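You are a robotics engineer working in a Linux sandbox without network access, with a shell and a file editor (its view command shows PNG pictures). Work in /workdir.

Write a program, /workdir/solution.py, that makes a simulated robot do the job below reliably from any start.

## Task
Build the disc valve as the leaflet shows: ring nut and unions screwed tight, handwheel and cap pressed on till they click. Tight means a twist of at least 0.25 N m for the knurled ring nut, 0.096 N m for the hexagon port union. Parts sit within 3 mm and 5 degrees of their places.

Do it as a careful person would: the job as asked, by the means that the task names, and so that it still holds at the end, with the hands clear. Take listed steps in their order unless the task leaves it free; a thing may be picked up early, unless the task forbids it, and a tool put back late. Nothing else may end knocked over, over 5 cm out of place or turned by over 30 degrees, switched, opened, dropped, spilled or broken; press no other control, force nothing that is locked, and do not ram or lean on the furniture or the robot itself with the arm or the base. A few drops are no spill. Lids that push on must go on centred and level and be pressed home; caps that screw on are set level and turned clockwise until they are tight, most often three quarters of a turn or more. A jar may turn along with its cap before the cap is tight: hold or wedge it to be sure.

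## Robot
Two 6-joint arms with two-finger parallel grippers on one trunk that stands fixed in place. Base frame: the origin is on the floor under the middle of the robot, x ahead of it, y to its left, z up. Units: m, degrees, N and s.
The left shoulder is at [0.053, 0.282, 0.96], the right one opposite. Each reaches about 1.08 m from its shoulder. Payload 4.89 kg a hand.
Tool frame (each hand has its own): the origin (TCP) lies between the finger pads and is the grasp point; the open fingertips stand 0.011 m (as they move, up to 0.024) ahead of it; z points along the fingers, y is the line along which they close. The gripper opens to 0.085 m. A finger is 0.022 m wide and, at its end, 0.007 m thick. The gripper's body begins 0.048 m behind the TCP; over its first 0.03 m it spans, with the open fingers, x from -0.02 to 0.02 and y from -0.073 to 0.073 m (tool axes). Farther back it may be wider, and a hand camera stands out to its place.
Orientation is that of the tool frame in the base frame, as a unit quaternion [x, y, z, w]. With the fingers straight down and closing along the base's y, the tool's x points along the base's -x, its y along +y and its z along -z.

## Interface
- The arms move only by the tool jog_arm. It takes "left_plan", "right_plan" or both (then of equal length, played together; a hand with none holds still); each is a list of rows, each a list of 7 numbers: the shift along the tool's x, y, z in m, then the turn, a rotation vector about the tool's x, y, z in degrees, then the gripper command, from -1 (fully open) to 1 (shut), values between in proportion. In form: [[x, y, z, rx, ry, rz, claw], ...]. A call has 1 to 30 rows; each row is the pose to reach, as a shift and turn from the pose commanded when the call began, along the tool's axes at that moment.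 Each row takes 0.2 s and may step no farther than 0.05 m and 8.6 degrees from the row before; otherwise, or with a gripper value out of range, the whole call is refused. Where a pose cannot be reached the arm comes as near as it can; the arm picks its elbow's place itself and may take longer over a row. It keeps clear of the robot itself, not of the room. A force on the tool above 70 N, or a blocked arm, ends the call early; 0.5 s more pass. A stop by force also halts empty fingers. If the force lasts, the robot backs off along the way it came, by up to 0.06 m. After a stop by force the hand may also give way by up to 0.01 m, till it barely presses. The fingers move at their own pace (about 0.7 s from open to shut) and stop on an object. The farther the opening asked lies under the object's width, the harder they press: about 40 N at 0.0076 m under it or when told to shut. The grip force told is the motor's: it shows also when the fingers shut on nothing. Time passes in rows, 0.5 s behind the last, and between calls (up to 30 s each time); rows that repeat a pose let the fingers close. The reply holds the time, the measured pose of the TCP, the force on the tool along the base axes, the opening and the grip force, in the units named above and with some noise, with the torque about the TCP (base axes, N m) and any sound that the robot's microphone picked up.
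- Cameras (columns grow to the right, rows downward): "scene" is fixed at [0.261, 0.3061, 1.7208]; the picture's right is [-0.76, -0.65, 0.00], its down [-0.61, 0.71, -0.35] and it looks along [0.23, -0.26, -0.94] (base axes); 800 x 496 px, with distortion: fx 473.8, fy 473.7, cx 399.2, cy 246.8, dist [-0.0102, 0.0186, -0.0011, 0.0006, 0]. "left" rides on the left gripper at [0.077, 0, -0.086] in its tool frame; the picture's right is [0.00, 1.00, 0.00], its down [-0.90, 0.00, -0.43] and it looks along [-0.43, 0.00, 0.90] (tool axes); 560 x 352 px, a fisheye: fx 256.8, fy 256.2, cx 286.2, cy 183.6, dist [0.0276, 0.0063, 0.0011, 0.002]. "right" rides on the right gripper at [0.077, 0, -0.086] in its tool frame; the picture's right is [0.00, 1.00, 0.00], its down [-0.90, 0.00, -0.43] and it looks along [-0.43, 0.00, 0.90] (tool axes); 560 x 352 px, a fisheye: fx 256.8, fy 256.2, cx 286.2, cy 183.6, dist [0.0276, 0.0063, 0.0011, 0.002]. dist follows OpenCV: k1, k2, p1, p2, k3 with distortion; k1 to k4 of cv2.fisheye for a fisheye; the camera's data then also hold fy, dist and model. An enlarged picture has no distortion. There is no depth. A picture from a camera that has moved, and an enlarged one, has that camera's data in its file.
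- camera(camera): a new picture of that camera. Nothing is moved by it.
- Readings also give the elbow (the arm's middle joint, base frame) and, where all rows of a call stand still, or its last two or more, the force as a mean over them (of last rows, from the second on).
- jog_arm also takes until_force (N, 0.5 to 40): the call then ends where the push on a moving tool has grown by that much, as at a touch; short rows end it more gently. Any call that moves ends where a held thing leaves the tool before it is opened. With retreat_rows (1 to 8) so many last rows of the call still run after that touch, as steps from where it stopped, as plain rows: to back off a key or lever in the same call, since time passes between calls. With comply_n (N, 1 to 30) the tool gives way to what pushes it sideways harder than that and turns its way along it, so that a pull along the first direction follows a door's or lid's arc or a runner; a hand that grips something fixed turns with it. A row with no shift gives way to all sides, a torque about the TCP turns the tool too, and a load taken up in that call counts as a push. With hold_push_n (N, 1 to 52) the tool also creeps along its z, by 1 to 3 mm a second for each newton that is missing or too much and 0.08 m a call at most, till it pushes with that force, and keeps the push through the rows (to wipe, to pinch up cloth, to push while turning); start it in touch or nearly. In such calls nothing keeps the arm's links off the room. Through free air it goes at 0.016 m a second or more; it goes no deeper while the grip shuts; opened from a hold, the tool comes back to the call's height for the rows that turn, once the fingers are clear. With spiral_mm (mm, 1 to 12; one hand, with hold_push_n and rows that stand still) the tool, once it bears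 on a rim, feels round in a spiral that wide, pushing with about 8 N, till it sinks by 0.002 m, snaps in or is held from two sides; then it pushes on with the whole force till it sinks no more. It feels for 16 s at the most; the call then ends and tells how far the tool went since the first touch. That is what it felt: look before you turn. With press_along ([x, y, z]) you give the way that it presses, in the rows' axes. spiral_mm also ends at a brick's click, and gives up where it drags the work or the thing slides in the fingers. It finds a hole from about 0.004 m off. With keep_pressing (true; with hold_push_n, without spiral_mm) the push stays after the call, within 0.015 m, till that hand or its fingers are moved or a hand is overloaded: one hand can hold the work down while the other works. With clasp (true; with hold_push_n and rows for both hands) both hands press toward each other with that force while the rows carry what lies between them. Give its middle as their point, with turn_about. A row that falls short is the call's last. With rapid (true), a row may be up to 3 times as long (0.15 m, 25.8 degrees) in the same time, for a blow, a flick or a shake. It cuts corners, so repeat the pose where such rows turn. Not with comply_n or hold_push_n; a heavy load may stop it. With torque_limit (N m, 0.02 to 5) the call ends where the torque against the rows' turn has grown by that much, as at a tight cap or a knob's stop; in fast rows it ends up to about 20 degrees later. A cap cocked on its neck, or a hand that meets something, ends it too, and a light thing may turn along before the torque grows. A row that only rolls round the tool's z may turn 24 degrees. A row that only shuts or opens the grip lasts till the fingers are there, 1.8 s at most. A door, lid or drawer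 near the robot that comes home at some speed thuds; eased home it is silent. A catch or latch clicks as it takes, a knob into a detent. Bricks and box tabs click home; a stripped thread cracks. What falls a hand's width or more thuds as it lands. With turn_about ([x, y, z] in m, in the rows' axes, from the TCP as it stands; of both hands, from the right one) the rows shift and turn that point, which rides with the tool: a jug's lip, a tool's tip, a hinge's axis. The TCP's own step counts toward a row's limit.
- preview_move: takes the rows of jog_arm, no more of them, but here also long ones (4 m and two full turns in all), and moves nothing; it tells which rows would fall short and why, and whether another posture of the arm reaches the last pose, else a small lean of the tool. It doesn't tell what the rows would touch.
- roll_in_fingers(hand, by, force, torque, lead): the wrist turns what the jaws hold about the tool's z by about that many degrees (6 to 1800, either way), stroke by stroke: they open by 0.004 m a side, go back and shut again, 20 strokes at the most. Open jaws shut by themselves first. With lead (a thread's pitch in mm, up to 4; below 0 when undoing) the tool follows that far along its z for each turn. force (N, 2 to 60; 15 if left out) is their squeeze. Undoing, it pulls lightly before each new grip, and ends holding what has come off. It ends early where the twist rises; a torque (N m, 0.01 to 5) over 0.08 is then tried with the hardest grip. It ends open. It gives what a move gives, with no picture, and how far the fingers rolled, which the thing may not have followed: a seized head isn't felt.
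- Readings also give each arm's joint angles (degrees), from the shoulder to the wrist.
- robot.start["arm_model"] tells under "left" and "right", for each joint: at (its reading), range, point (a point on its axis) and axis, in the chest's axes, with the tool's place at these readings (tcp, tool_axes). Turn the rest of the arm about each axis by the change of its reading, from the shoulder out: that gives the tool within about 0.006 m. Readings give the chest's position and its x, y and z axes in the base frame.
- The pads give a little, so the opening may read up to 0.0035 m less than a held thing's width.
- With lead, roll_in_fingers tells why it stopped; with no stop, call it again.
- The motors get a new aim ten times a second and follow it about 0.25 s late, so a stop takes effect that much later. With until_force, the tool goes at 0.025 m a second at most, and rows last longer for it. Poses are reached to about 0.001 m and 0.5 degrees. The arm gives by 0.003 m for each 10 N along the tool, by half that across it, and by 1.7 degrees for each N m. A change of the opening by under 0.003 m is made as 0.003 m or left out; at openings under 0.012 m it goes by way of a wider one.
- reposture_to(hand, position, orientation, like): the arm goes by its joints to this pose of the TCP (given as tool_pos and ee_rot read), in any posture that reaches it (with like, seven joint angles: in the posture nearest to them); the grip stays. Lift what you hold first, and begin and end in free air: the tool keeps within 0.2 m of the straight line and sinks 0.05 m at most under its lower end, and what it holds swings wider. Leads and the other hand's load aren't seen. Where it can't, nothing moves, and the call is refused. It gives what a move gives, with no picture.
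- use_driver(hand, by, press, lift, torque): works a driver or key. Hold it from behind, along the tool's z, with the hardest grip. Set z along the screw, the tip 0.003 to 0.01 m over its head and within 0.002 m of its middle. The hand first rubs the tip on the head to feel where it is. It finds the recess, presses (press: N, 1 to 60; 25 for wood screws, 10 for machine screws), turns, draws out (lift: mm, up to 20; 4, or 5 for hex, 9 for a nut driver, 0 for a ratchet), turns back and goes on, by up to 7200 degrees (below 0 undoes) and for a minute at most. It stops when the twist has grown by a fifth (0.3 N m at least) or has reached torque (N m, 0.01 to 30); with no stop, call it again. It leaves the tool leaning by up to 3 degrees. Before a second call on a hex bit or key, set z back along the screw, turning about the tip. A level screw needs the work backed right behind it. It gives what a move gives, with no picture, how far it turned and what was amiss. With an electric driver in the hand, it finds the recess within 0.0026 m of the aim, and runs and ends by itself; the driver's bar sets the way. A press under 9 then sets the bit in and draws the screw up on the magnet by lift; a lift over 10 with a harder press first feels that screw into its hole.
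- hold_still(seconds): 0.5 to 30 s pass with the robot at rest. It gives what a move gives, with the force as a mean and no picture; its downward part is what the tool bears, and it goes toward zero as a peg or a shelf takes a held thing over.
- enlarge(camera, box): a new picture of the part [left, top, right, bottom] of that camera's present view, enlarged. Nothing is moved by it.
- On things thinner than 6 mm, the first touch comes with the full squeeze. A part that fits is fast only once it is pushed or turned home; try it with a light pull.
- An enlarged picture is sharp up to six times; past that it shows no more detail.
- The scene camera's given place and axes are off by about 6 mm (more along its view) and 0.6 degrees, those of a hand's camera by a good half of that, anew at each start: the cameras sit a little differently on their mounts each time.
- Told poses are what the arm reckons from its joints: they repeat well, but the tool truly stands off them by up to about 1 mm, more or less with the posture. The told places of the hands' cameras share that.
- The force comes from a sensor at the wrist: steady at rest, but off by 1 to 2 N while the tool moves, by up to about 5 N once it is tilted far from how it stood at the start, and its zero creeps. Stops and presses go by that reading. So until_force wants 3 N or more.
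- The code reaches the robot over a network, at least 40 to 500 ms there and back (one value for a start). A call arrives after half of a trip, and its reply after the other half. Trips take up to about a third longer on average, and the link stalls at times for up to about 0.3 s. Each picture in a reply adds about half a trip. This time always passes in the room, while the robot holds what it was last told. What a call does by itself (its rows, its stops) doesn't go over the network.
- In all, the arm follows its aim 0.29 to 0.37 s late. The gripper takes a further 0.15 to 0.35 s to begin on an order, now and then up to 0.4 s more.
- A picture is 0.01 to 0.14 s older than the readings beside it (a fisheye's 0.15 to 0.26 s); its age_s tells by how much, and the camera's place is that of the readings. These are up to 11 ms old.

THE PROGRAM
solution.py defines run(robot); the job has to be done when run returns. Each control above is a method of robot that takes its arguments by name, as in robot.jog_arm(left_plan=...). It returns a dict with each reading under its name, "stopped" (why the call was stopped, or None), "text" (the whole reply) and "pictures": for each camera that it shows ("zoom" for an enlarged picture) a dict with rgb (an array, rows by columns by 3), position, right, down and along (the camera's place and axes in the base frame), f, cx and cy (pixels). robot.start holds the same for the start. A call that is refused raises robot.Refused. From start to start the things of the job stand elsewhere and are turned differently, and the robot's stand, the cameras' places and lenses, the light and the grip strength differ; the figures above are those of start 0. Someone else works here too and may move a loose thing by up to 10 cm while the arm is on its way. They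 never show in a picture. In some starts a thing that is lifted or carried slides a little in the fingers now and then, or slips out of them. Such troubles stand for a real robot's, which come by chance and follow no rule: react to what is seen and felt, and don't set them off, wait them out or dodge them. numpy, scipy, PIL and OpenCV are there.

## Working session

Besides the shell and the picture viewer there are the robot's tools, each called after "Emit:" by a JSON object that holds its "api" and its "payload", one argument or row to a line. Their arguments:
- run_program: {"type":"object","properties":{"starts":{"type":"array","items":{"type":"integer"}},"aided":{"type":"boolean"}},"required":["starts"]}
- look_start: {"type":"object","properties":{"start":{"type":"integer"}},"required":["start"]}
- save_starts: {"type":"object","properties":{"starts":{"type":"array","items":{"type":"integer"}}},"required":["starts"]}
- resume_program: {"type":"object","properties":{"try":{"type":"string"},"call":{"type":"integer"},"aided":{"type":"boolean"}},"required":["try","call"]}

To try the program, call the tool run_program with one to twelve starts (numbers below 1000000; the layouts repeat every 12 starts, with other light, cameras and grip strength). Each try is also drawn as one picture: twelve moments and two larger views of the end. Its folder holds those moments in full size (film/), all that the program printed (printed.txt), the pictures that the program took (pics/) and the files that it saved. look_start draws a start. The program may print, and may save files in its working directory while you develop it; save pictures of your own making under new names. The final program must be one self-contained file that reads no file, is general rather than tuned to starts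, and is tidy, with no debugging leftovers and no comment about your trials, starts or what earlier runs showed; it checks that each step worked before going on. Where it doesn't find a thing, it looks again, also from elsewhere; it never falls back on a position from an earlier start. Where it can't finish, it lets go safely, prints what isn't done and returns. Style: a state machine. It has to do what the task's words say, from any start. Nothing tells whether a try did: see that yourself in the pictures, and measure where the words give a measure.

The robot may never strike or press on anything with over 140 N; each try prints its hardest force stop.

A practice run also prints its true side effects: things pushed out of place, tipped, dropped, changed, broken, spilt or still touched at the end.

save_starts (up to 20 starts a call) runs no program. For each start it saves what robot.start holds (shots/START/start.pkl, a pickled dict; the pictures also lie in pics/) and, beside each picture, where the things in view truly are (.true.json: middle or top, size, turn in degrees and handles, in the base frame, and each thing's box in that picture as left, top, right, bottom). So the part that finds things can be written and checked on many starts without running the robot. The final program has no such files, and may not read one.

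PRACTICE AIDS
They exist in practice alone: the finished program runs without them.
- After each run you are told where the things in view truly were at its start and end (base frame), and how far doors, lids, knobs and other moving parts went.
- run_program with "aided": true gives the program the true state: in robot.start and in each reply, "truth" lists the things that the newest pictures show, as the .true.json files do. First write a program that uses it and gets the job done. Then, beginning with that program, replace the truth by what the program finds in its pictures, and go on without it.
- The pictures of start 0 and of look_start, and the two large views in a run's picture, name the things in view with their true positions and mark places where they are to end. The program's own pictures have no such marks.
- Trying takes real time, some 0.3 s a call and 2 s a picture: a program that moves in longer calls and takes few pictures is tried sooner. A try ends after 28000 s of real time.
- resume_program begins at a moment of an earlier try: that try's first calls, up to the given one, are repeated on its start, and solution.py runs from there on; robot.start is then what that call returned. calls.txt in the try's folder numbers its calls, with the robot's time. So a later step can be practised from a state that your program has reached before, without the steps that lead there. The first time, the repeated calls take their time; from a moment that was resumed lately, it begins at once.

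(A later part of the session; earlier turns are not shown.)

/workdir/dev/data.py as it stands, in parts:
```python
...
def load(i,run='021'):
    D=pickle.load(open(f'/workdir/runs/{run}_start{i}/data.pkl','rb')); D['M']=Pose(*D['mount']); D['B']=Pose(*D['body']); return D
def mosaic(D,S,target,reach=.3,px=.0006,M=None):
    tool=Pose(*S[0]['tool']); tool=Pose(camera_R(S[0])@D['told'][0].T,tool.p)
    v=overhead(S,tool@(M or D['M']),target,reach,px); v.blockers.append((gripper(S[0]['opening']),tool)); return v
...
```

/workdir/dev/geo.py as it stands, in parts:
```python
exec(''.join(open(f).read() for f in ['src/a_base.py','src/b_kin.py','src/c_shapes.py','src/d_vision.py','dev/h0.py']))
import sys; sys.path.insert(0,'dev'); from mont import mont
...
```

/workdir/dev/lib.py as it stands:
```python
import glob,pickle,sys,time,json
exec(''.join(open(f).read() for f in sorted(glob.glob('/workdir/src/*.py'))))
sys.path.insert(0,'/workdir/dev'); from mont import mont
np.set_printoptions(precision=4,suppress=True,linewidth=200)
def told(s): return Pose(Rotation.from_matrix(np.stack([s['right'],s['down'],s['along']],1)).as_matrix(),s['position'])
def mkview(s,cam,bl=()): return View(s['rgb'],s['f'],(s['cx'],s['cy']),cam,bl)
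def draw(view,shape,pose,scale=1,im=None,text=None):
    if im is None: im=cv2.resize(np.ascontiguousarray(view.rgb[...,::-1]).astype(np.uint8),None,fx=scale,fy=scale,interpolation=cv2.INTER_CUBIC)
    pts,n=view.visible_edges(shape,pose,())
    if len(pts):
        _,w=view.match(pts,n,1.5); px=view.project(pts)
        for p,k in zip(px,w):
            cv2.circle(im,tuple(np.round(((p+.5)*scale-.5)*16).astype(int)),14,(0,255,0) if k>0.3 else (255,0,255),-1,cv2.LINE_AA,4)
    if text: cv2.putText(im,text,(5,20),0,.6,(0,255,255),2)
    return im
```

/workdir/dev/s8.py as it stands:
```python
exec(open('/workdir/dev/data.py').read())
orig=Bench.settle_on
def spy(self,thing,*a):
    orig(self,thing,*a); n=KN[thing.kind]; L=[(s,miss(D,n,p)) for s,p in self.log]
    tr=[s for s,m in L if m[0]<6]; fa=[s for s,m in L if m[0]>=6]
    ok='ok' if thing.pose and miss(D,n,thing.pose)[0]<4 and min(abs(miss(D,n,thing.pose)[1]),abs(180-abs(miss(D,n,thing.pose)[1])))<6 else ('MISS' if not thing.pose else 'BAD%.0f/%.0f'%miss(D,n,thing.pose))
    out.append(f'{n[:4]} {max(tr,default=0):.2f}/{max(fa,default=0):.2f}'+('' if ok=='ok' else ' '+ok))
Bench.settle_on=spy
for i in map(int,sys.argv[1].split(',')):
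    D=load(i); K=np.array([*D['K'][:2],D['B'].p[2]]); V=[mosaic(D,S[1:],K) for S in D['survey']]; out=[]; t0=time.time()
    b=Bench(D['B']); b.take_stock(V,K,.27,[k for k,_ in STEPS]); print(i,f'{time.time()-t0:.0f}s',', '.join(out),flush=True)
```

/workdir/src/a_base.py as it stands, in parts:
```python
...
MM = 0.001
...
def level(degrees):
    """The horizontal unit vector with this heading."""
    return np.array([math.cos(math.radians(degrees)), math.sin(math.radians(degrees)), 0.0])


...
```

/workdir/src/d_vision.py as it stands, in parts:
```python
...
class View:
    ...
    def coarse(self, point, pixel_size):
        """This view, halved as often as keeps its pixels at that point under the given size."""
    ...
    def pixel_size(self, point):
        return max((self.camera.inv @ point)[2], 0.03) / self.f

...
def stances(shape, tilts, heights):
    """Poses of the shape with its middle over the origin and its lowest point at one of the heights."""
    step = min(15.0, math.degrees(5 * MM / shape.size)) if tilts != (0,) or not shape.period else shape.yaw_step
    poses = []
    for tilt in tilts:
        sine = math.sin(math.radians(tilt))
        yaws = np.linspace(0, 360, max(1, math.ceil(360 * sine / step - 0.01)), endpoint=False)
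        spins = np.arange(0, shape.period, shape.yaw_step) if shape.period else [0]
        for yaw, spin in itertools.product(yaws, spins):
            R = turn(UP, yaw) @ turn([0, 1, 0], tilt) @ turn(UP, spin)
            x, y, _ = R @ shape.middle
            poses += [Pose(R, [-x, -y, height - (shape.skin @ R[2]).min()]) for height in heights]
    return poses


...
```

```bash
cd /workdir; cat dev/x0.py dev/x2.py dev/x3.py; cat shots/0/pics/*scene*.true.json | head -c 5000
```

```text
import pickle,time,os
np.set_printoptions(precision=2,suppress=True,linewidth=200)
def truth(r):
    T={}
    for t in r['truth']: T.setdefault(t['name'],[]).append(t)
    return T
def brief(h,tag=''):
    print(f"{tag}: t={h.reply['clock']} z={(h.pose.p[2]-.74)*1000:.1f} xy={h.pose.p[:2]*1000} yaw={heading(-h.pose.R[:,0]):.1f} F={h.force} T={h.torque} w={h.opening*1000:.1f} g={h.reply[h.side+'_gripper_force']} stop={h.stopped}")
def said(h):
    print('   TEXT:',' | '.join(l for l in h.reply['text'].split('\n') if not l.startswith(('left_','right_','chest','clock'))))
NP=[0]
def draw(view,shape,pose,text):
    im=np.ascontiguousarray(view.rgb[...,::-1]).astype(np.uint8)
    pts,n=view.visible_edges(shape,pose)
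    if len(pts):
        _,w=view.match(pts,n,1.5)
        for p,k in zip(view.project(pts),w): cv2.circle(im,tuple(np.round(p*16).astype(int)),14,(0,255,0) if k>0.3 else (255,0,255),-1,cv2.LINE_AA,4)
    cv2.putText(im,text,(5,50),0,.7,(0,255,255),2); NP[0]+=1; cv2.imwrite(f'fit{NP[0]:03d}.jpg',im)
SH=dict(seat=Turned(SEAT),spindle=Turned(SPINDLE),bearing=Turned(BEARING),bonnet=Turned(BONNET),nut=Turned(NUT,smooth=(2,3)),wheel=Handwheel(),cap=Turned(CAP),union=Union(),body=Body())
NAME=dict(seat='white valve seat',spindle='slotted valve spindle',bearing='bronze thrust bearing',bonnet='brass valve bonnet',nut='knurled ring nut',wheel='red valve handwheel',cap='white handwheel cap',union='hexagon port union',body='blue valve body')
HOME=dict(seat=16,spindle=18,bearing=30,bonnet=33,nut=32,union=17,wheel=72,cap=85)
FINE=[1.2,.7,.4,.25,.15]
class X:
    def __init__(s,robot):
        if 'arm_model' not in robot.start or robot.start['clock']>0:
            now=robot.start; st=pickle.load(open('/workdir/dev/xstate.pkl','rb'))
            class Fake: start=st['start']
            s.h=Hand(Fake,'left'); s.h.robot=robot; s.h.mount=Pose(*st['mount']); s.body=Pose(*st['body']); s.T=st['T']
            s.h.note(now if 'left_tool_pos' in now else robot.hold_still(seconds=.5))
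            s.h.claw=1.0 if s.h.reply['left_gripper_force']>10 else 1-2*s.h.opening/.085
            return
        s.T=truth(robot.start); h=s.h=Hand(robot,'left'); Hand(robot,'right').glide(Pose(tool_axes(0),[.3,-.55,1.1]),.045)
        t=s.T[NAME['body']][0]; c=np.array(t['centre']); P=Pose(turn(UP,t['yaw']),[c[0],c[1],.74]); sights=[]
        for yaw,lean in [(-45,0),(-45,22),(-45,-25),(60,0),(-150,0)]:
            h.glide(h.viewpoint(c,yaw,lean,.19),.045,2); v,T=h.photo(c,.078)
            Q,sc=refine(SH['body'],P,[v],[4,3,2]+FINE[:-1],[20,20,20,3,3,3]); sights.append((T,v.camera.inv@Q))
        h.mount,s.body,e=solve_mount(h.mount,sights,np.array([[-60,0,24],[60,0,24],[0,25,24],[0,-25,24]])*MM)
        s.body=Pose(turn(UP,heading(s.body.R[:,0])),s.body.p); print('calib',h.mount.p*1000,s.body.p*1000,e)
        pickle.dump(dict(start=robot.start,mount=(h.mount.R,h.mount.p),body=(s.body.R,s.body.p),T=s.T),open('xstate.pkl','wb'))
    def up(s,z=.87): s.h.glide(Pose(s.h.pose.R,[*s.h.pose.p[:2],max(z,s.h.pose.p[2])]),.02)
    def over(s,goal,z=.87,rest=0):
        s.up(z); s.h.glide(Pose(goal.R,[*goal.p[:2],max(z,goal.p[2])]),.04); s.h.glide(goal,.02,rest)
    def pick(s,n,tipz,width,P=None,yaw=-45):
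        h,sh=s.h,SH[n]
        if P is None:
            t=s.T[NAME[n]][0]; P=Pose(turn(UP,t['yaw']),[*t['centre'][:2],t['foot_top_z'][0]])
        G=Pose(tool_axes(yaw),P.p+UP*(tipz*MM+tip_reach(width*MM)))
        h.grip(width*MM+.016); s.over(G.shifted(UP*(.03+sh.height-tipz*MM)),rest=2)
        v,T=h.photo(P@sh.middle,sh.size+.008); P,sc=refine(sh,P,[v],FINE,[3,3,.2,.3,.3,10]); draw(v,sh,P,f'{n} {sc:.2f}')
        G=Pose(G.R,P.p+UP*(tipz*MM+tip_reach(width*MM))); h.glide(G,.012,1); h.grip(0); brief(h,'pick '+n)
        s.held=h.pose.inv@P; s.up()
    def measure(s,n,entry,x=0,yaw=-45):
        """goes over the place; returns the tool pose at home"""
        h,sh=s.h,SH[n]
        def home():
            z=s.held.z; R=turn_onto(tool_axes(yaw)@z,UP)@tool_axes(yaw)
            return Pose(R,s.body@[x,0,HOME[n]*MM]-R@s.held.p)
        s.over(home().shifted(UP*(entry-HOME[n]+12)*MM),rest=2)
        v,T=h.photo(h.pose@s.held@sh.middle,sh.size+.008); v.camera=h.mount; v.blockers=[(gripper(h.opening+.001),Pose())]
        H,sc=refine(sh,s.held,[v],FINE,[1.5,.3,1,.5,2,5]); draw(v,sh,H,f'held {n} {sc:.2f}'); print('held',sc,(H.p-s.held.p)*1000,angle(H.z,s.held.z),angle(H.z,-UP)); s.held=H
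        s.look_body([(sh,h.pose@H)])
        return home()
    def look_body(s,bl=()):
        v,T=s.h.photo(s.body@[0,0,.024],.072); v.blockers+=list(bl)
        B,sc=refine(SH['body'],s.body,[v],[2]+FINE[:-1],[3,3,.2,.05,.05,3]); draw(v,SH['body'],B,f'body {sc:.2f}'); print('body',sc,(B.p-s.body.p)*1000,heading(B.R[:,0])); s.body=B
    def check(s,n,x=0,dz=0,yaw=-45):
        h,sh=s.h,SH[n]; P=s.body@Pose(None,[x,0,(HOME[n]+dz)*MM]); c=P@sh.middle
        s.over(h.viewpoint(c,yaw,0,.17+sh.height/2),rest=2); v,T=h.photo(c,sh.size+.012); v.blockers.append((SH['body'],s.body))
        best=max((refine(sh,Pose(turn(UP,a),P.p+UP*d*MM),[v],FINE,[.3,.3,6,3,3,10]) for d in (-2,0,2,4,7) for a in (np.arange(0,sh.period,10) if sh.period else [0])),key=lambda a:a[1])
        draw(v,sh,best[0],f'check {n} {best[1]:.2f}'); print('check',n,round(best[1],2),(s.body.inv@best[0]).p*1000,'tilt',round(angle(best[0].z,UP),1),'yaw',round(heading(best[0].R[:,0]),1)); return best[0]
def roll(h,deg,step=20,dz=0,hold=0,**kw):
    n=math.ceil(abs(deg)/step); P=[h.pose@Pose(turn(UP,deg*(k+1)/n),[0,0,dz*(k+1)/n]) for k in range(n)]; h.play(P+P[-1:]*hold,**kw)
def nutz(s):
    h=s.h; sh=SH['nut']; P=s.body@Pose(None,[0,0,.034]); v,T=h.photo(P@sh.middle,.036)
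    Q,sc=max((refine(sh,P.shifted(UP*d*MM),[v],FINE,[.3,.3,6,1,1,10]) for d in (-2,0,2,4)),key=lambda a:a[1])
    print('  nut',round(sc,2),(s.body.inv@Q).p*1000); s.look_body([(sh,Q)])
def run(robot):
    s=X(robot); h=s.h; h.rest(); s.body=Pose(turn(UP,-148.3),[.5085,.0595,s.body.p[2]])
    built=lambda:[(SH['nut'],s.body@Pose(None,[0,0,.033])),(SH['bonnet'],s.body@Pose(None,[0,0,.033])),(SH['spindle'],s.body@Pose(None,[0,0,.018]))]
    for n,tipz,w,entry,ptop,pw in (('wheel',6,42,84,91,.028),('cap',7,24,91,100,.006)):
        sh=SH[n]
        s.up(.91); s.pick(n,tipz,w); s.up(.91)
        def home():
            z=s.held.z; R=turn_onto(tool_axes(-45)@z,UP)@tool_axes(-45)
            return Pose(R,s.body@[0,0,HOME[n]*MM]-R@s.held.p)
        s.over(home().shifted(UP*(entry-HOME[n]+12)*MM),.91,rest=2)
        v,T=h.photo(h.pose@s.held@sh.middle,sh.size+.008); v.camera=h.mount; v.blockers=[(gripper(h.opening+.001),Pose())]
        H,sc=refine(sh,s.held,[v],FINE,[1.5,.3,1,.5,2,5]); draw(v,sh,H,f'held {n} {sc:.2f}'); print('held',sc,(H.p-s.held.p)*1000,angle(H.z,s.held.z),angle(H.z,-UP)); s.held=H
        s.look_body([(sh,h.pose@H)]+built()); G=home()
        h.glide(G.shifted(UP*(entry-HOME[n]+2)*MM),.005,1); brief(h,'above')
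        h.glide(G.shifted(-UP*.002),.002,until_force=8); brief(h,'touch'); said(h); print('above home',(h.pose.p-G.p)*1000)
        h.grip(w*MM+.01); h.glide(h.pose.shifted(UP*.025),.01,2)
        s.check(n)
        top=s.body@[0,0,ptop*MM]; t=tip_reach(pw)
        h.grip(pw); s.over(Pose(tool_axes(-45),top+UP*(t+.008)),.9)
        h.glide(Pose(tool_axes(-45),top+UP*(t-.002)),.002,until_force=4); brief(h,'touch'); print('tip',(h.pose.p[2]-t-s.body.p[2])*1000)
        for f in ((32,) if n=='wheel' else (8,12,16,20,25,30,36)):
            h.play([h.pose]*8,hold_push_n=f); brief(h,f'press {f}'); said(h); print('tip',(h.pose.p[2]-t-s.body.p[2])*1000)
            if 'snap' in h.reply['text']: break
        h.glide(h.pose.shifted(UP*.025),.01); s.check(n)
    print(h.reply.keys())
import pickle,time
def pack(p): return {k:(np.asarray(v,np.uint8) if k=='rgb' else v) for k,v in p.items()}
def run(robot):
    D={'start':{k:v for k,v in robot.start.items() if k!='pictures'},'pics':{k:pack(p) for k,p in robot.start['pictures'].items()}}
    T={}
    def learn(r):
        for t in r.get('truth',[]):
            key=t['name']
            same=[u for u in T.setdefault(key,[]) if norm(np.subtract(u['centre'],t['centre']))<.012]
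            if not same: T[key].append(t)
    learn(robot.start); t0=time.time()
    b=T['blue valve body'][0]; c=np.array(b['centre']); side='left' if c[1]>-.15 else 'right'
    h=Hand(robot,side); o=Hand(robot,'right' if side=='left' else 'left'); D['side']=side
    for k in (o,h): k.glide(Pose(k.pose.R,[*k.pose.p[:2],1.13]),.04)
    sg=1 if side=='right' else -1
    o.glide(Pose(tool_axes(sg*30),[.3,sg*.45,1.15]),.045)
    def zoom(point,radius):
        frame=np.array(h.lens["rgb"].shape[1::-1])
        half=h.lens["f"]*math.atan(radius/norm(point-h.pose@h.mount.p)); half=int(np.clip(half,frame[0]/14,frame[1]/2))
        m=np.clip(np.round(h.pixel(point)),half,frame-half).astype(int)
        r=robot.enlarge(camera=side,box=[*(m-half).tolist(),*(m+half).tolist()]); learn(r)
        return dict(pack(r['pictures']['zoom']),tool=(h.pose.R,h.pose.p),opening=h.opening)
    def wide():
        r=robot.camera(camera=side); learn(r)
        return dict(pack(r['pictures'][side]),tool=(h.pose.R,h.pose.p),opening=h.opening)
    def above(p,yaw,height,lean=-10):
        R=tool_axes(yaw,lean); return Pose(R,np.array([p[0],p[1],.74+height])-R@h.mount.p)
    home=heading(c-h.linkage.points[0]); yaw=home+wrap(b['yaw']-home,90); D['yaw']=yaw
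    h.glide(above(c,yaw,.5),.045,2); D['over']=[wide(),zoom(np.array([c[0],c[1],.74]),.4)]
    sights=[];D['cal']=[]; P=Pose(turn(UP,b['yaw']),[c[0],c[1],.74]); body=Body()
    for dy,lean in [(0,0),(0,22),(0,-25),(105,0),(-105,0)]:
        h.glide(h.viewpoint(c,yaw+dy,lean,.2),.045,2); s=zoom(c,.078); D['cal'].append(s)
        tool=Pose(camera_of(s).R@h.told_mount.R.T,h.pose.p); v=View(s['rgb'],s['f'],(s['cx'],s['cy']),tool@h.mount,[(gripper(h.opening),tool)])
        Q,sc=refine(body,P,[v],[4,3,2,1.2,.7,.4,.25],[20,20,20,3,3,3]); sights.append((tool,v.camera.inv@Q))
    h.mount,B,e=solve_mount(h.mount,sights,np.array([[-60,0,24],[60,0,24],[0,25,24],[0,-25,24]])*MM)
    print('calib',h.mount.p*1000,B.p*1000,e); D['mount']=(h.mount.R,h.mount.p); D['told']=(h.told_mount.R,h.told_mount.p); D['body']=(B.R,B.p)
    h.glide(Pose(h.pose.R,[*h.pose.p[:2],1.05]),.045)
    K=np.mean([t['centre'] for n in ('blue valve body','black kit board','wooden gauge case') for t in T[n]],0); K[2]=.74; D['K']=K; D['survey']=[]
    for s,dy in ((1,0),(-1,90)):
        h.glide(above(K+s*.07*level(yaw+45),yaw+dy,.48),.045,2)
        D['survey'].append([wide()]+[zoom(K+.125*(a*level(yaw)+bb*level(yaw+90)),.15) for a in (-1,1) for bb in (-1,1)])
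    D['close']=[]; lf=T['disc valve leaflet'][0]; face=heading(np.subtract(lf['centre'],c)); face=lf['yaw']+90+180*round((face-lf['yaw']-90)/180)
    for n,ts in list(T.items()):
        for t in list(ts):
            if any(w in n for w in ('board','case','leaflet','body','gauge')) or max(t['size'])>.1: continue
            p=np.array(t['centre']); g=h.viewpoint(p,face,0,.24)
            if h.pose.p[2]>1: h.glide(Pose(g.R,[*g.p[:2],1.05]),.045)
            h.glide(g,.045,2); D['close'].append((n,t,zoom(p,.05)))
    D['T']=T; pickle.dump(D,open('data.pkl','wb')); print({k:len(v) for k,v in T.items()}); print('real',time.time()-t0)
{"time_s": 0.0, "things": [{"name": "blue valve body", "centre": [0.514, 0.05, 0.759], "size": [0.132, 0.05, 0.038], "yaw": -134.0, "tilt": 0, "foot_top_z": [0.74, 0.778], "box": [357, 229, 420, 260]}, {"name": "white valve seat", "centre": [0.604, 0.021, 0.761], "size": [0.036, 0.036, 0.01], "yaw": 126.0, "tilt": 0, "foot_top_z": [0.756, 0.766], "box": [358, 201, 375, 217]}, {"name": "slotted valve spindle", "centre": [0.566, -0.141, 0.781], "size": [0.036, 0.036, 0.066], "yaw": -24.0, "tilt": 0, "foot_top_z": [0.748, 0.814], "box": [419, 155, 435, 177]}, {"name": "bronze thrust bearing", "centre": [0.423, 0.047, 0.763], "size": [0.026, 0.026, 0.014], "yaw": -79.0, "tilt": 0, "foot_top_z": [0.756, 0.77], "box": [416, 263, 428, 275]}, {"name": "brass valve bonnet", "centre": [0.614, -0.093, 0.771], "size": [0.041, 0.041, 0.029], "yaw": 148.0, "tilt": 0, "foot_top_z": [0.756, 0.785], "box": [388, 161, 406, 180]}, {"name": "knurled ring nut", "centre": [0.363, 0.124, 0.747], "size": [0.054, 0.054, 0.014], "yaw": 145.0, "tilt": 0, "foot_top_z": [0.74, 0.754], "box": [407, 303, 434, 329]}, {"name": "hexagon port union", "centre": [0.431, 0.141, 0.749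], "size": [0.02, 0.017, 0.027], "yaw": 135.0, "tilt": 90, "foot_top_z": [0.739, 0.76], "box": [383, 296, 397, 305]}, {"name": "hexagon port union", "centre": [0.314, 0.056, 0.748], "size": [0.02, 0.017, 0.027], "yaw": 37.0, "tilt": 90, "foot_top_z": [0.74, 0.757], "box": [455, 299, 464, 313]}, {"name": "red valve handwheel", "centre": [0.484, -0.091, 0.765], "size": [0.042, 0.042, 0.019], "yaw": 135.0, "tilt": 0, "foot_top_z": [0.756, 0.775], "box": [431, 195, 452, 216]}, {"name": "white handwheel cap", "centre": [0.474, 0.213, 0.748], "size": [0.024, 0.024, 0.015], "yaw": 29.0, "tilt": 0, "foot_top_z": [0.74, 0.755], "box": [345, 307, 357, 320]}, {"name": "steel plug gauge", "centre": [0.547, 0.229, 0.78], "size": [0.02, 0.02, 0.08], "yaw": 169.0, "tilt": 0, "foot_top_z": [0.74, 0.82], "box": [309, 282, 326, 302]}, {"name": "steel ring gauge", "centre": [0.619, 0.308, 0.751], "size": [0.048, 0.048, 0.022], "yaw": -121.0, "tilt": 0, "foot_top_z": [0.74, 0.762], "box": [255, 290, 281, 315]}, {"name": "wooden gauge case", "centre": [0.704, 0.136, 0.753], "size": [0.192, 0.252, 0.026], "yaw": -135.0, "tilt": 0, "foot_top_z": [0.74, 0.766], "box": [250, 163, 344, 279]}, {"name": "disc valve leaflet", "centre": [0.778, -0.127, 0.873], "size": [0.42, 0.193, 0.265], "yaw": -135.0, "tilt": 0, "foot_top_z": [0.74, 1.005], "box": [231, 16, 450, 168]}, {"name": "black kit board", "centre": [0.587, -0.066, 0.748], "size": [0.2, 0.138, 0.016], "yaw": -135.0, "tilt": 0, "foot_top_z": [0.74, 0.756], "box": [353, 158, 444, 221]}, {"name": "black kit board", "centre": [0.434, 0.088, 0.748], "size": [0.164, 0.06, 0.016], "yaw": -135.0, "tilt": 0, "foot_top_z": [0.74, 0.756], "box": [366, 264, 446, 299]}]}
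```

View /workdir/start0/pics/000_scene.png

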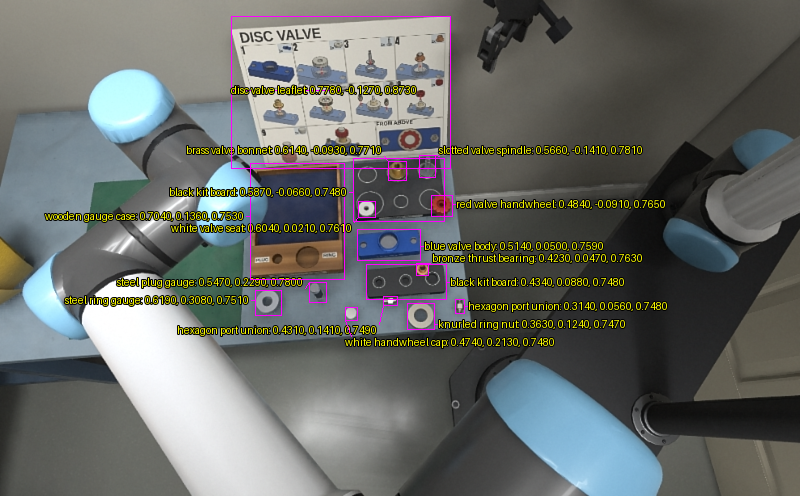

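```bash
cd /workdir; python3 - <<'E'
import re
p='src/d_vision.py'; s=open(p).read()
s=s.replace("    step = min(15.0, math.degrees(5 * MM / shape.size)) if tilts != (0,) or not shape.period else shape.yaw_step\n","    step = min(15.0, math.degrees(5 * MM / shape.size))\n")
open(p,'w').write(s)
E
export OMP_NUM_THREADS=1 OPENBLAS_NUM_THREADS=1; (timeout 500 python3 dev/s8.py 0,1,2,3,4,5 > /tmp/a.txt 2>&1 &  timeout 500 python3 dev/s8.py 6,7,8,9,10,11 > /tmp/b.txt 2>&1; wait); cat /tmp/a.txt /tmp/b.txt
```

```text
0 134s body 0.69/0.00, leaf 0.57/0.18, case 0.70/0.47, big 0.65/0.54, smal 0.48/0.58 BAD257/0, whee 0.63/0.10, bonn 0.60/0.06, ring 0.48/0.28, nut 0.72/0.26, seat 0.63/0.47, spin 0.50/0.52 BAD164/7, bear 0.59/0.18, plug 0.43/0.36, cap 0.49/0.33 BAD1/15, unio 0.00/0.24 MISS, unio 0.00/0.24 MISS, unio 0.00/0.69 BAD287/-18, unio 0.00/0.40 BAD130/-71
1 176s body 0.74/0.00, leaf 0.63/0.43, case 0.75/0.55, big 0.68/0.43, smal 0.75/0.64, whee 0.67/0.15, bonn 0.19/0.21 MISS, ring 0.57/0.25, nut 0.75/0.37, seat 0.63/0.44 BAD1/6, spin 0.58/0.20, bear 0.68/0.53, plug 0.48/0.37, cap 0.59/0.43 BAD4/10, unio 0.15/0.26 MISS, unio 0.15/0.26 MISS, bonn 0.51/0.15, unio 0.00/0.42 BAD206/-1, unio 0.00/0.31 BAD75/-85
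2 32s body 0.70/0.00, leaf 0.62/0.36, case 0.79/0.44, big 0.69/0.61, smal 0.71/0.53, whee 0.66/0.10, bonn 0.62/0.36, ring 0.46/0.24, nut 0.80/0.48, seat 0.63/0.42 BAD1/9, spin 0.46/0.29, bear 0.50/0.08, plug 0.46/0.35, cap 0.66/0.23 BAD2/12, unio 0.00/0.32 BAD51/-9, unio 0.00/0.28 BAD70/-4
3 51s body 0.74/0.00, leaf 0.65/0.15, case 0.75/0.47, big 0.80/0.59, smal 0.74/0.62, whee 0.69/0.11, bonn 0.66/0.04, ring 0.61/0.29, nut 0.67/0.25, seat 0.71/0.46, spin 0.61/0.17, bear 0.56/0.18, plug 0.51/0.38, cap 0.00/0.30 MISS, unio 0.00/0.30 BAD57/-7, unio 0.00/0.29 BAD71/-6, cap 0.38/0.41 BAD369/153
4 82s body 0.70/0.00, leaf 0.67/0.20, case 0.76/0.46, big 0.79/0.60, smal 0.62/0.62, whee 0.68/0.16, bonn 0.63/0.11, ring 0.51/0.23, nut 0.57/0.19, seat 0.61/0.42 BAD2/9, spin 0.57/0.32, bear 0.54/0.09, plug 0.46/0.37, cap 0.44/0.03 BAD3/19, unio 0.00/0.28 BAD68/-12, unio 0.00/0.24 MISS, unio 0.00/0.40 BAD341/28
6 103s body 0.69/0.00, leaf 0.72/0.19, case 0.82/0.49, big 0.76/0.58, smal 0.75/0.47, whee 0.65/0.00, bonn 0.60/0.18, ring 0.57/0.27, nut 0.74/0.19, seat 0.56/0.38 BAD1/7, spin 0.55/0.26, bear 0.45/0.18, plug 0.45/0.34, cap 0.00/0.13 MISS, unio 0.00/0.28 BAD97/-13, unio 0.00/0.26 MISS, cap 0.37/0.47 BAD314/174, unio 0.00/0.49 BAD196/-1
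7 142s body 0.74/0.00, leaf 0.63/0.40, case 0.78/0.51, big 0.77/0.57, smal 0.59/0.64 BAD273/0, whee 0.69/0.00, bonn 0.67/0.06, ring 0.47/0.32, nut 0.80/0.25, seat 0.37/0.50 BAD303/-31, spin 0.48/0.28, bear 0.58/0.14, plug 0.45/0.35, cap 0.58/0.31, unio 0.15/0.22 MISS, unio 0.15/0.22 MISS, unio 0.00/0.51 BAD254/-20, unio 0.25/0.35 BAD177/-66
8 32s body 0.74/0.00, leaf 0.64/0.52, case 0.84/0.54, big 0.78/0.49, smal 0.62/0.52, whee 0.69/0.10, bonn 0.68/0.48, ring 0.57/0.24, nut 0.78/0.15, seat 0.65/0.22 BAD1/11, spin 0.53/0.49, bear 0.60/0.06, plug 0.53/0.26, cap 0.62/0.00 BAD1/7, unio 0.00/0.31 BAD109/-1, unio 0.42/0.31
9 145s body 0.74/0.00, leaf 0.65/0.16, case 0.79/0.43, big 0.71/0.68, smal 0.65/0.63, whee 0.66/0.15, bonn 0.74/0.04, ring 0.50/0.24, nut 0.59/0.32, seat 0.62/0.33, spin 0.48/0.14, bear 0.56/0.30, plug 0.48/0.36, cap 0.63/0.17, unio 0.00/0.23 MISS, unio 0.00/0.23 MISS, unio 0.00/0.53 BAD254/32, unio 0.00/0.26 MISS
```

```bash
cd /workdir; cat > dev/s9.py <<'E'
exec(open('/workdir/dev/data.py').read())
ims=[]
for i in map(int,sys.argv[1].split(',')):
    D=load(i); K=np.array([*D['K'][:2],D['B'].p[2]]); V=[mosaic(D,S[1:],K) for S in D['survey']]
    for v in V: ims.append(np.clip(v.rgb[...,::-1],0,255).astype(np.uint8))
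rows=[np.hstack(ims[k:k+2]) for k in range(0,len(ims),2)]
cv2.imwrite('dev/a.png',np.vstack(rows))
E
python3 dev/s9.py 0,1
```

```text
(no output)
```

View /workdir/dev/a.png

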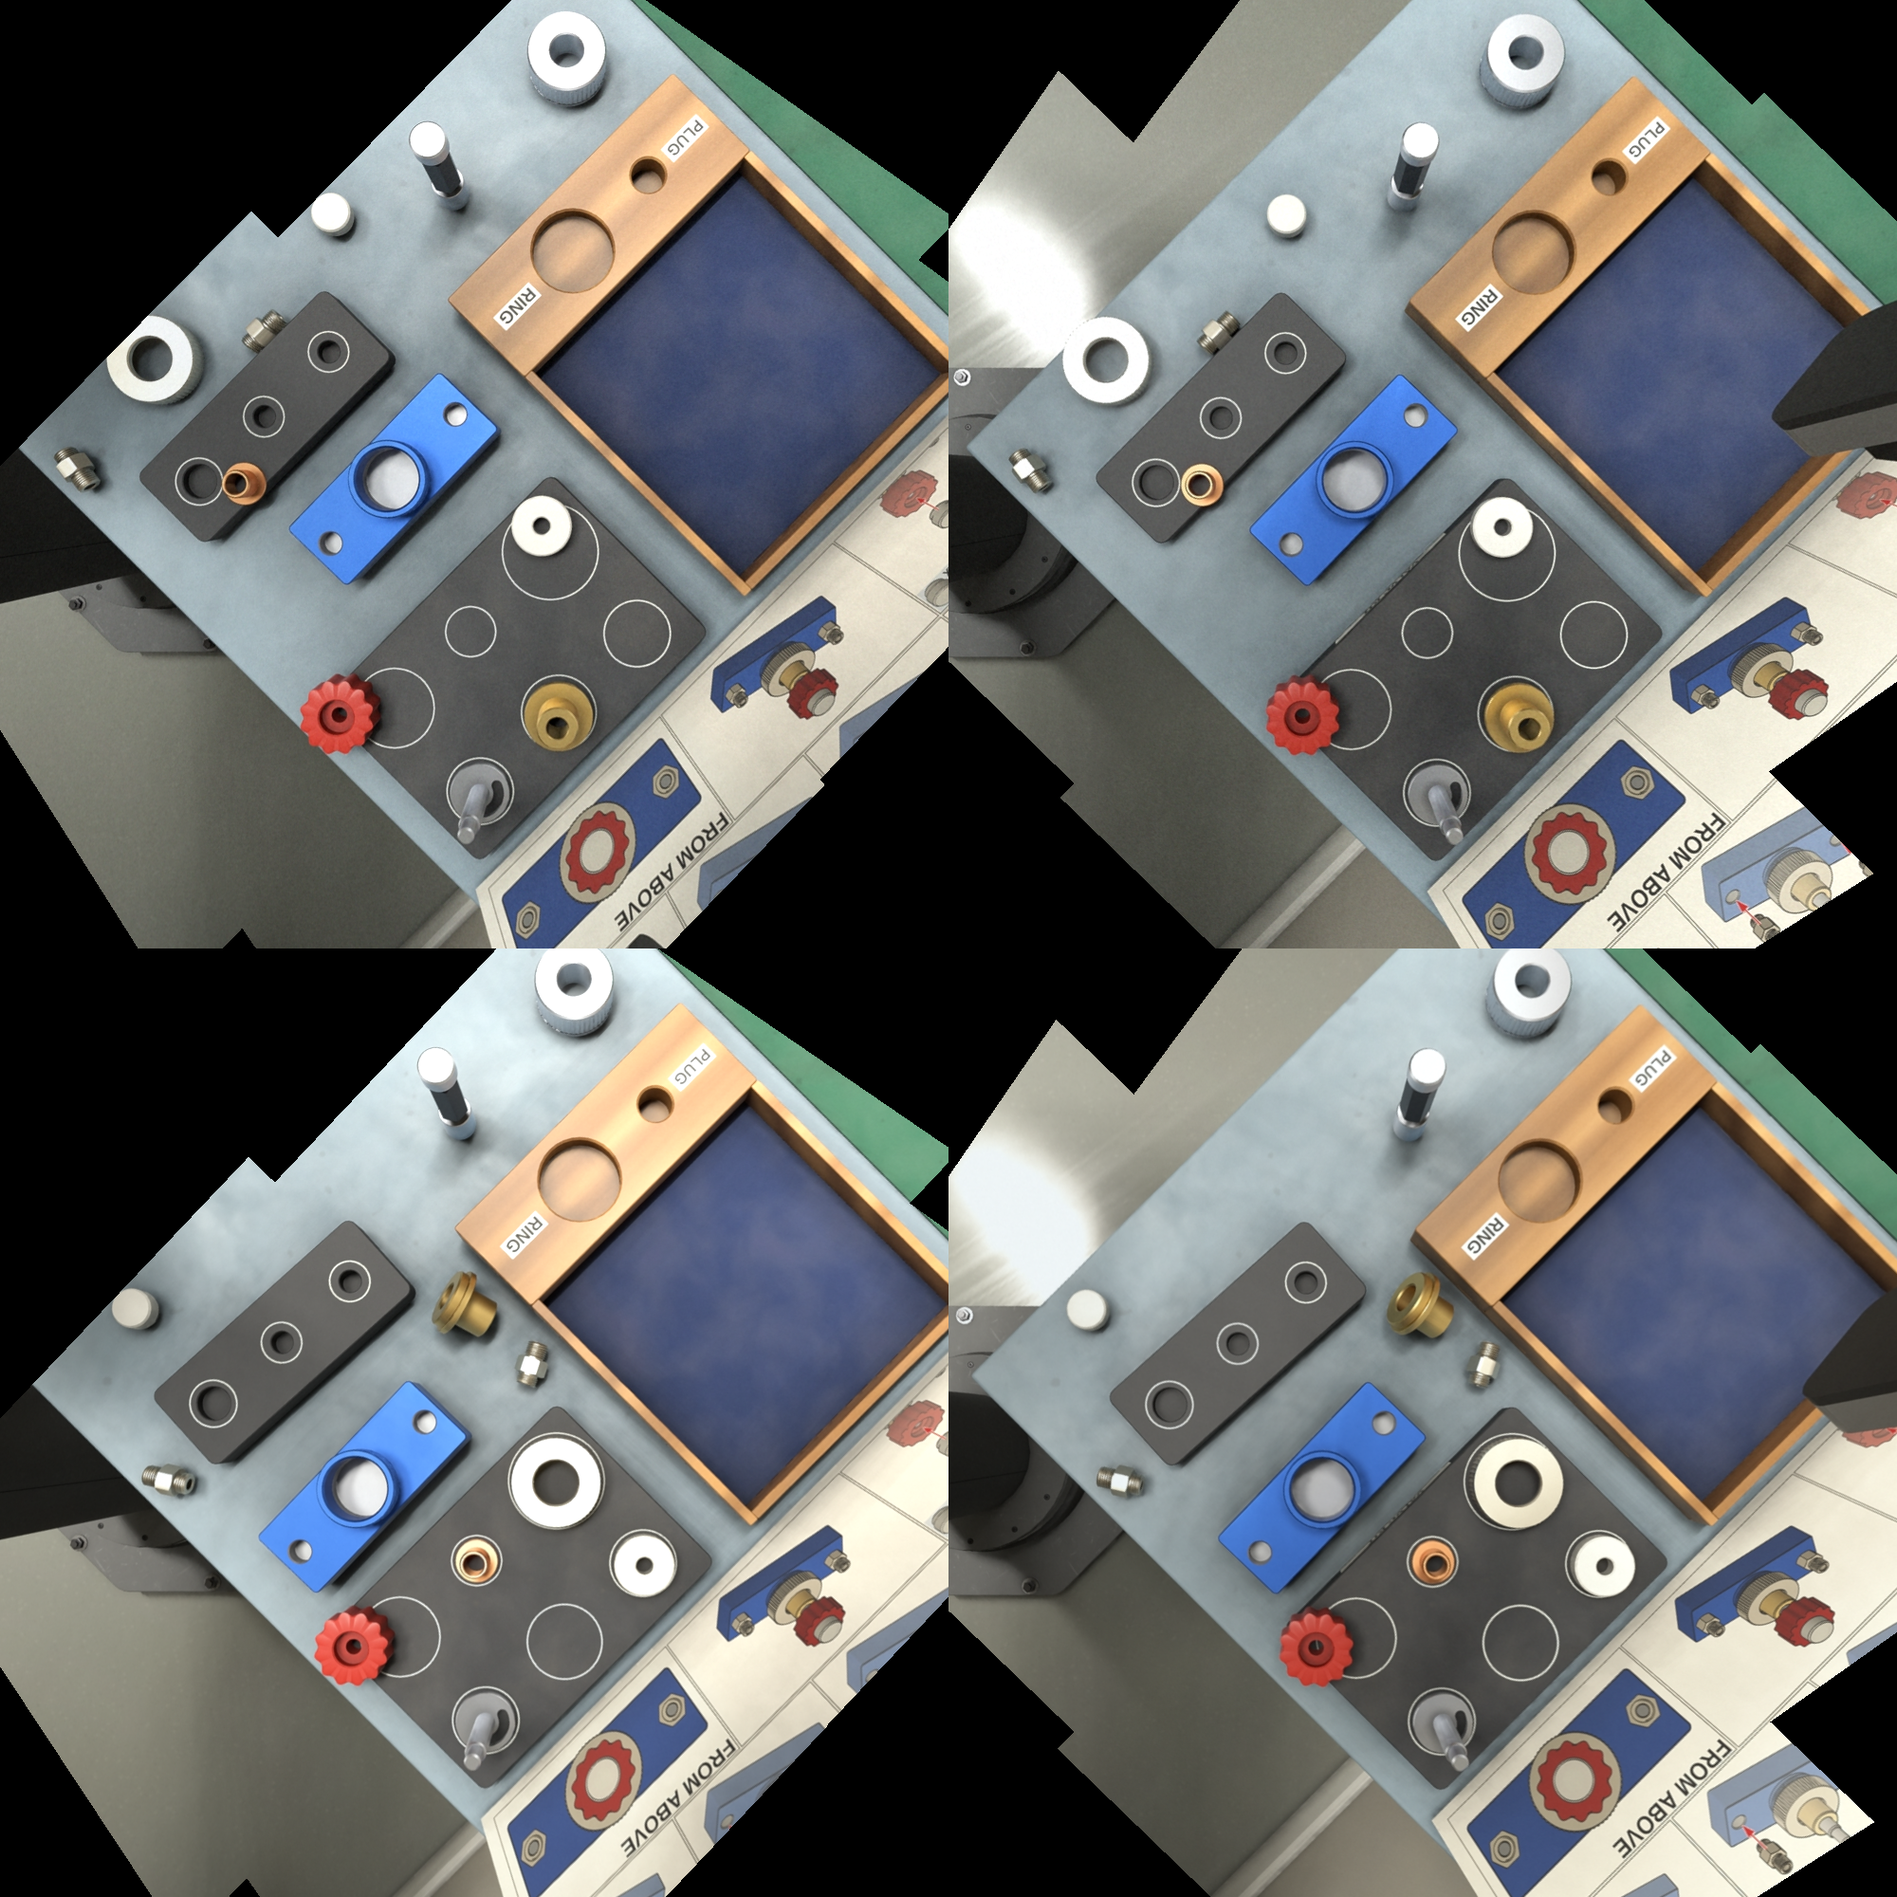

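```bash
cd /workdir; cat > dev/s9.py <<'E'
exec(open('/workdir/dev/data.py').read())
ims=[]
for i in map(int,sys.argv[1].split(',')):
    D=load(i); K=np.array([*D['K'][:2],D['B'].p[2]]); v=mosaic(D,D['survey'][1][1:],K)
    ims.append(cv2.resize(np.clip(v.rgb[...,::-1],0,255).astype(np.uint8),(500,500),interpolation=cv2.INTER_AREA))
rows=[np.hstack(ims[k:k+4]) for k in range(0,len(ims),4)]
cv2.imwrite('dev/a.png',np.vstack(rows))
E
python3 dev/s9.py 0,1,2,3,4,5,6,7,8,9,10,11
```

```text
(no output)
```

View /workdir/dev/a.png

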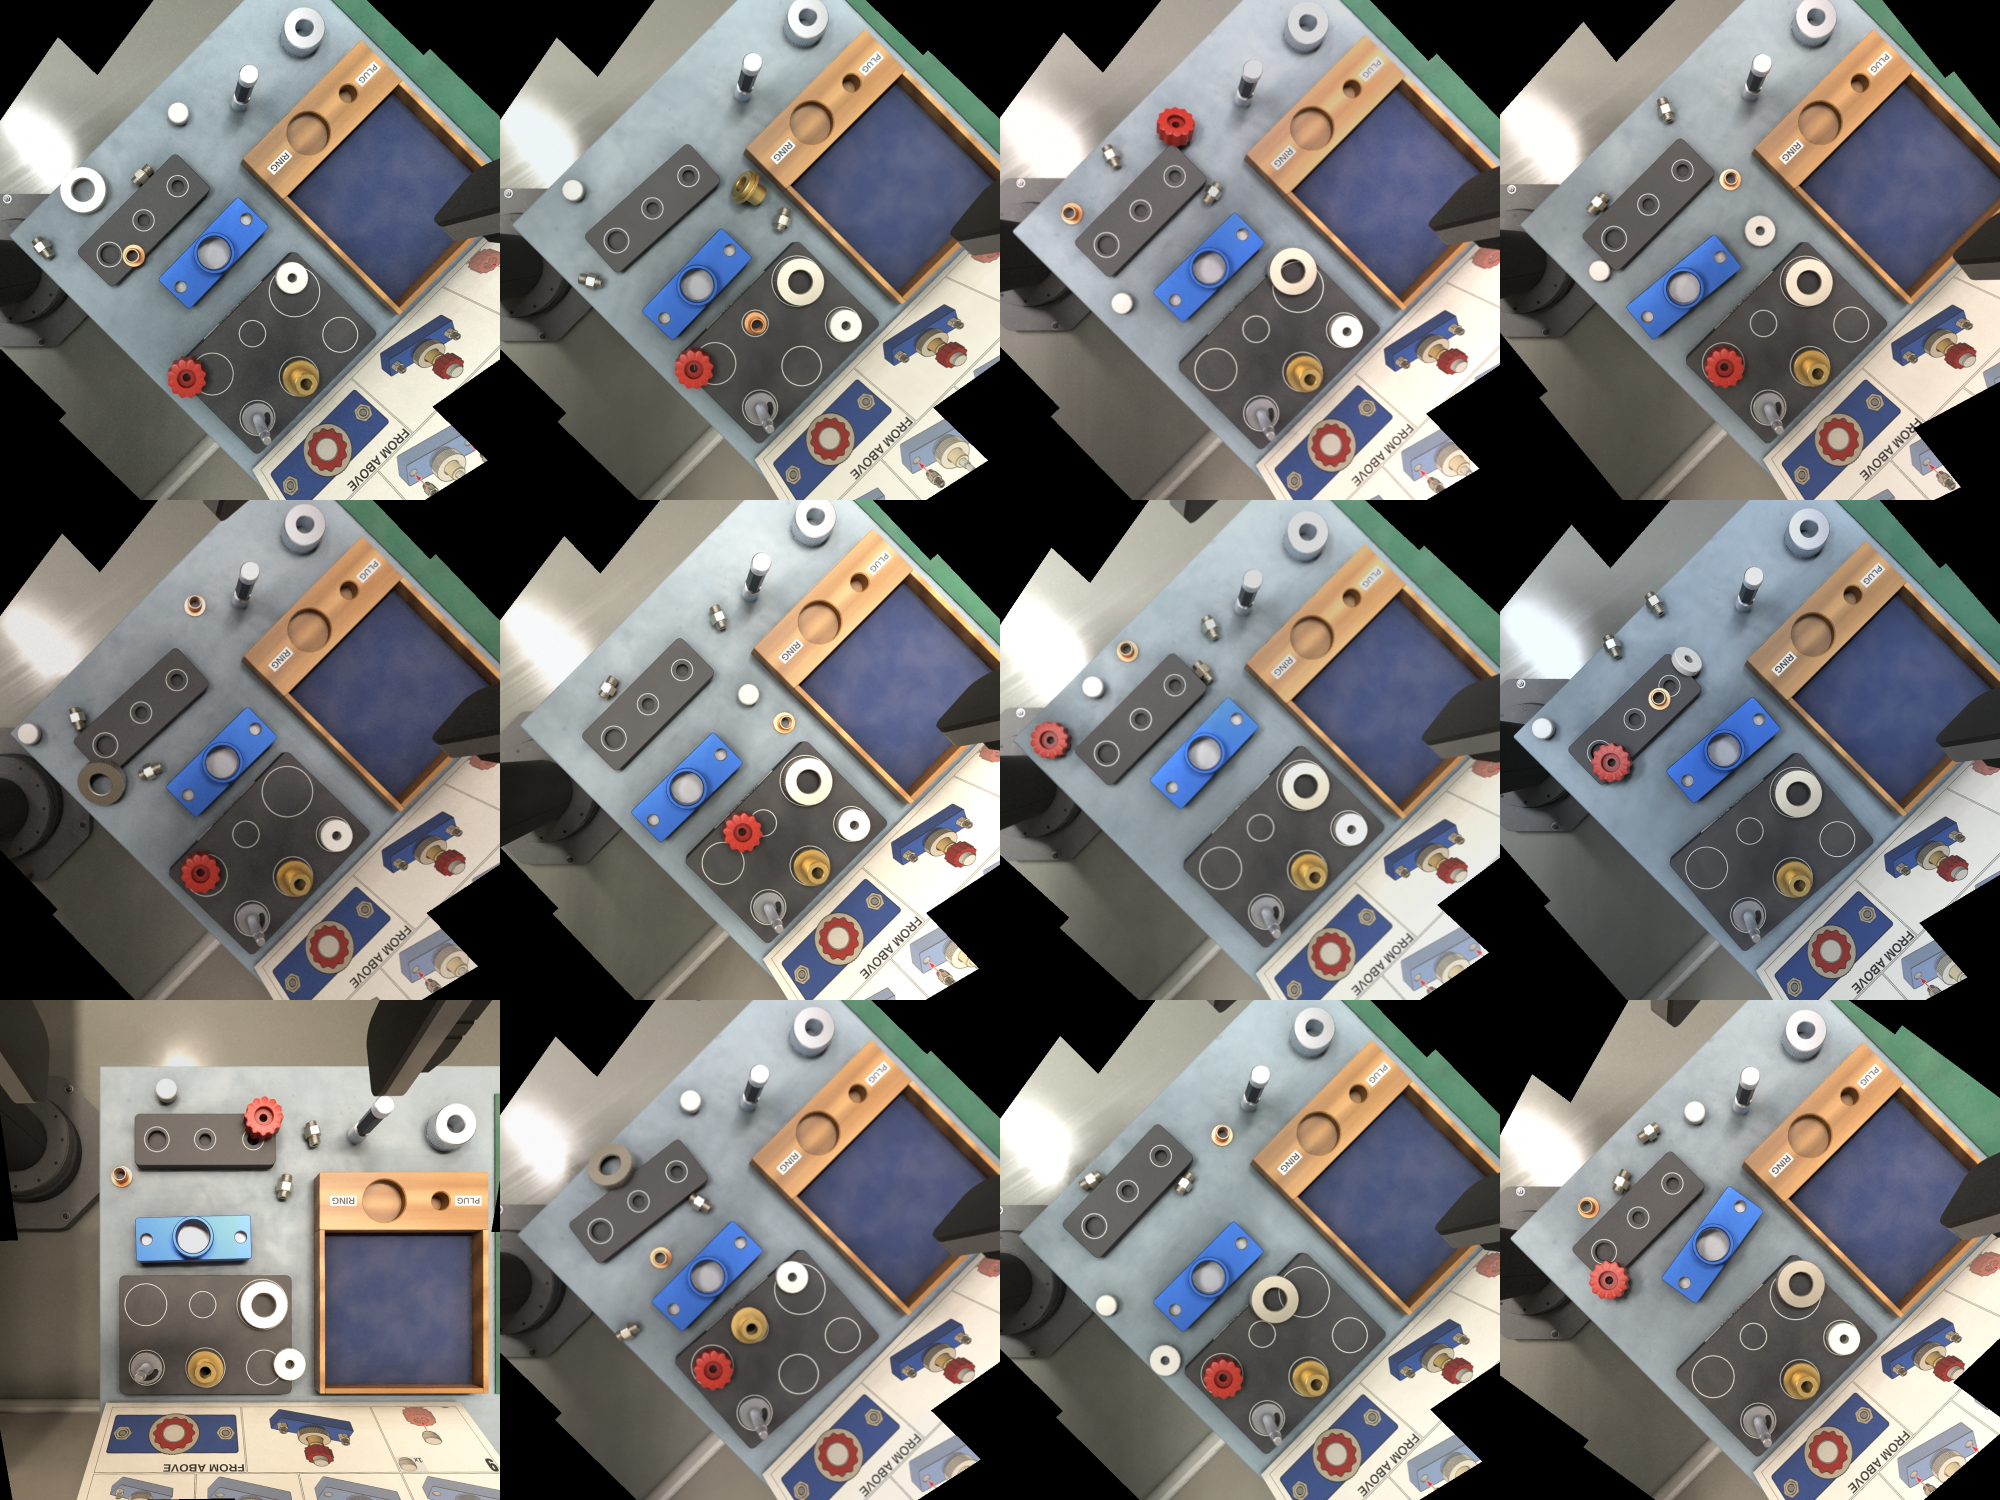

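```bash
cd /workdir; cat > dev/s10.py <<'E'
exec(open('/workdir/dev/data.py').read())
def odd(v,K,R=.038):
    c=v.coarse(K,.0013); rgb=cv2.medianBlur(np.uint8(np.minimum(c.rgb,255)),3)
    r,g,b=np.moveaxis(np.log(rgb+np.float32(8)),2,0); t=np.dstack([(r+g+b)/3*.5,r-b,(g-(r+b)/2)*1.5])
    n=round(R/c.pixel_size(K)); P=np.pad(t,((n,n),(n,n),(0,0)),constant_values=9); H,W=r.shape
    d=[]
    for a in range(0,360,12):
        x,y,_=np.round(n+n*level(a)).astype(int); d.append(((P[y:y+H,x:x+W]-t)**2).sum(2))
    return np.sqrt(np.partition(d,2,axis=0)[2])*c.shown
ims=[]
for i in map(int,sys.argv[1].split(',')):
    D=load(i); K=np.array([*D['K'][:2],D['B'].p[2]]); v=mosaic(D,D['survey'][1][1:],K); t0=time.time(); o=odd(v,K); print(time.time()-t0)
    ims.append(np.uint8(np.clip(o/.25,0,1)*255))
rows=[np.hstack(ims[k:k+4]) for k in range(0,len(ims),4)]
cv2.imwrite('dev/a.png',np.vstack(rows))
E
python3 dev/s10.py 0,1,2,3,4,5,6,7,8,9,10,11 | tail -1
```

```text
0.19214439392089844
```

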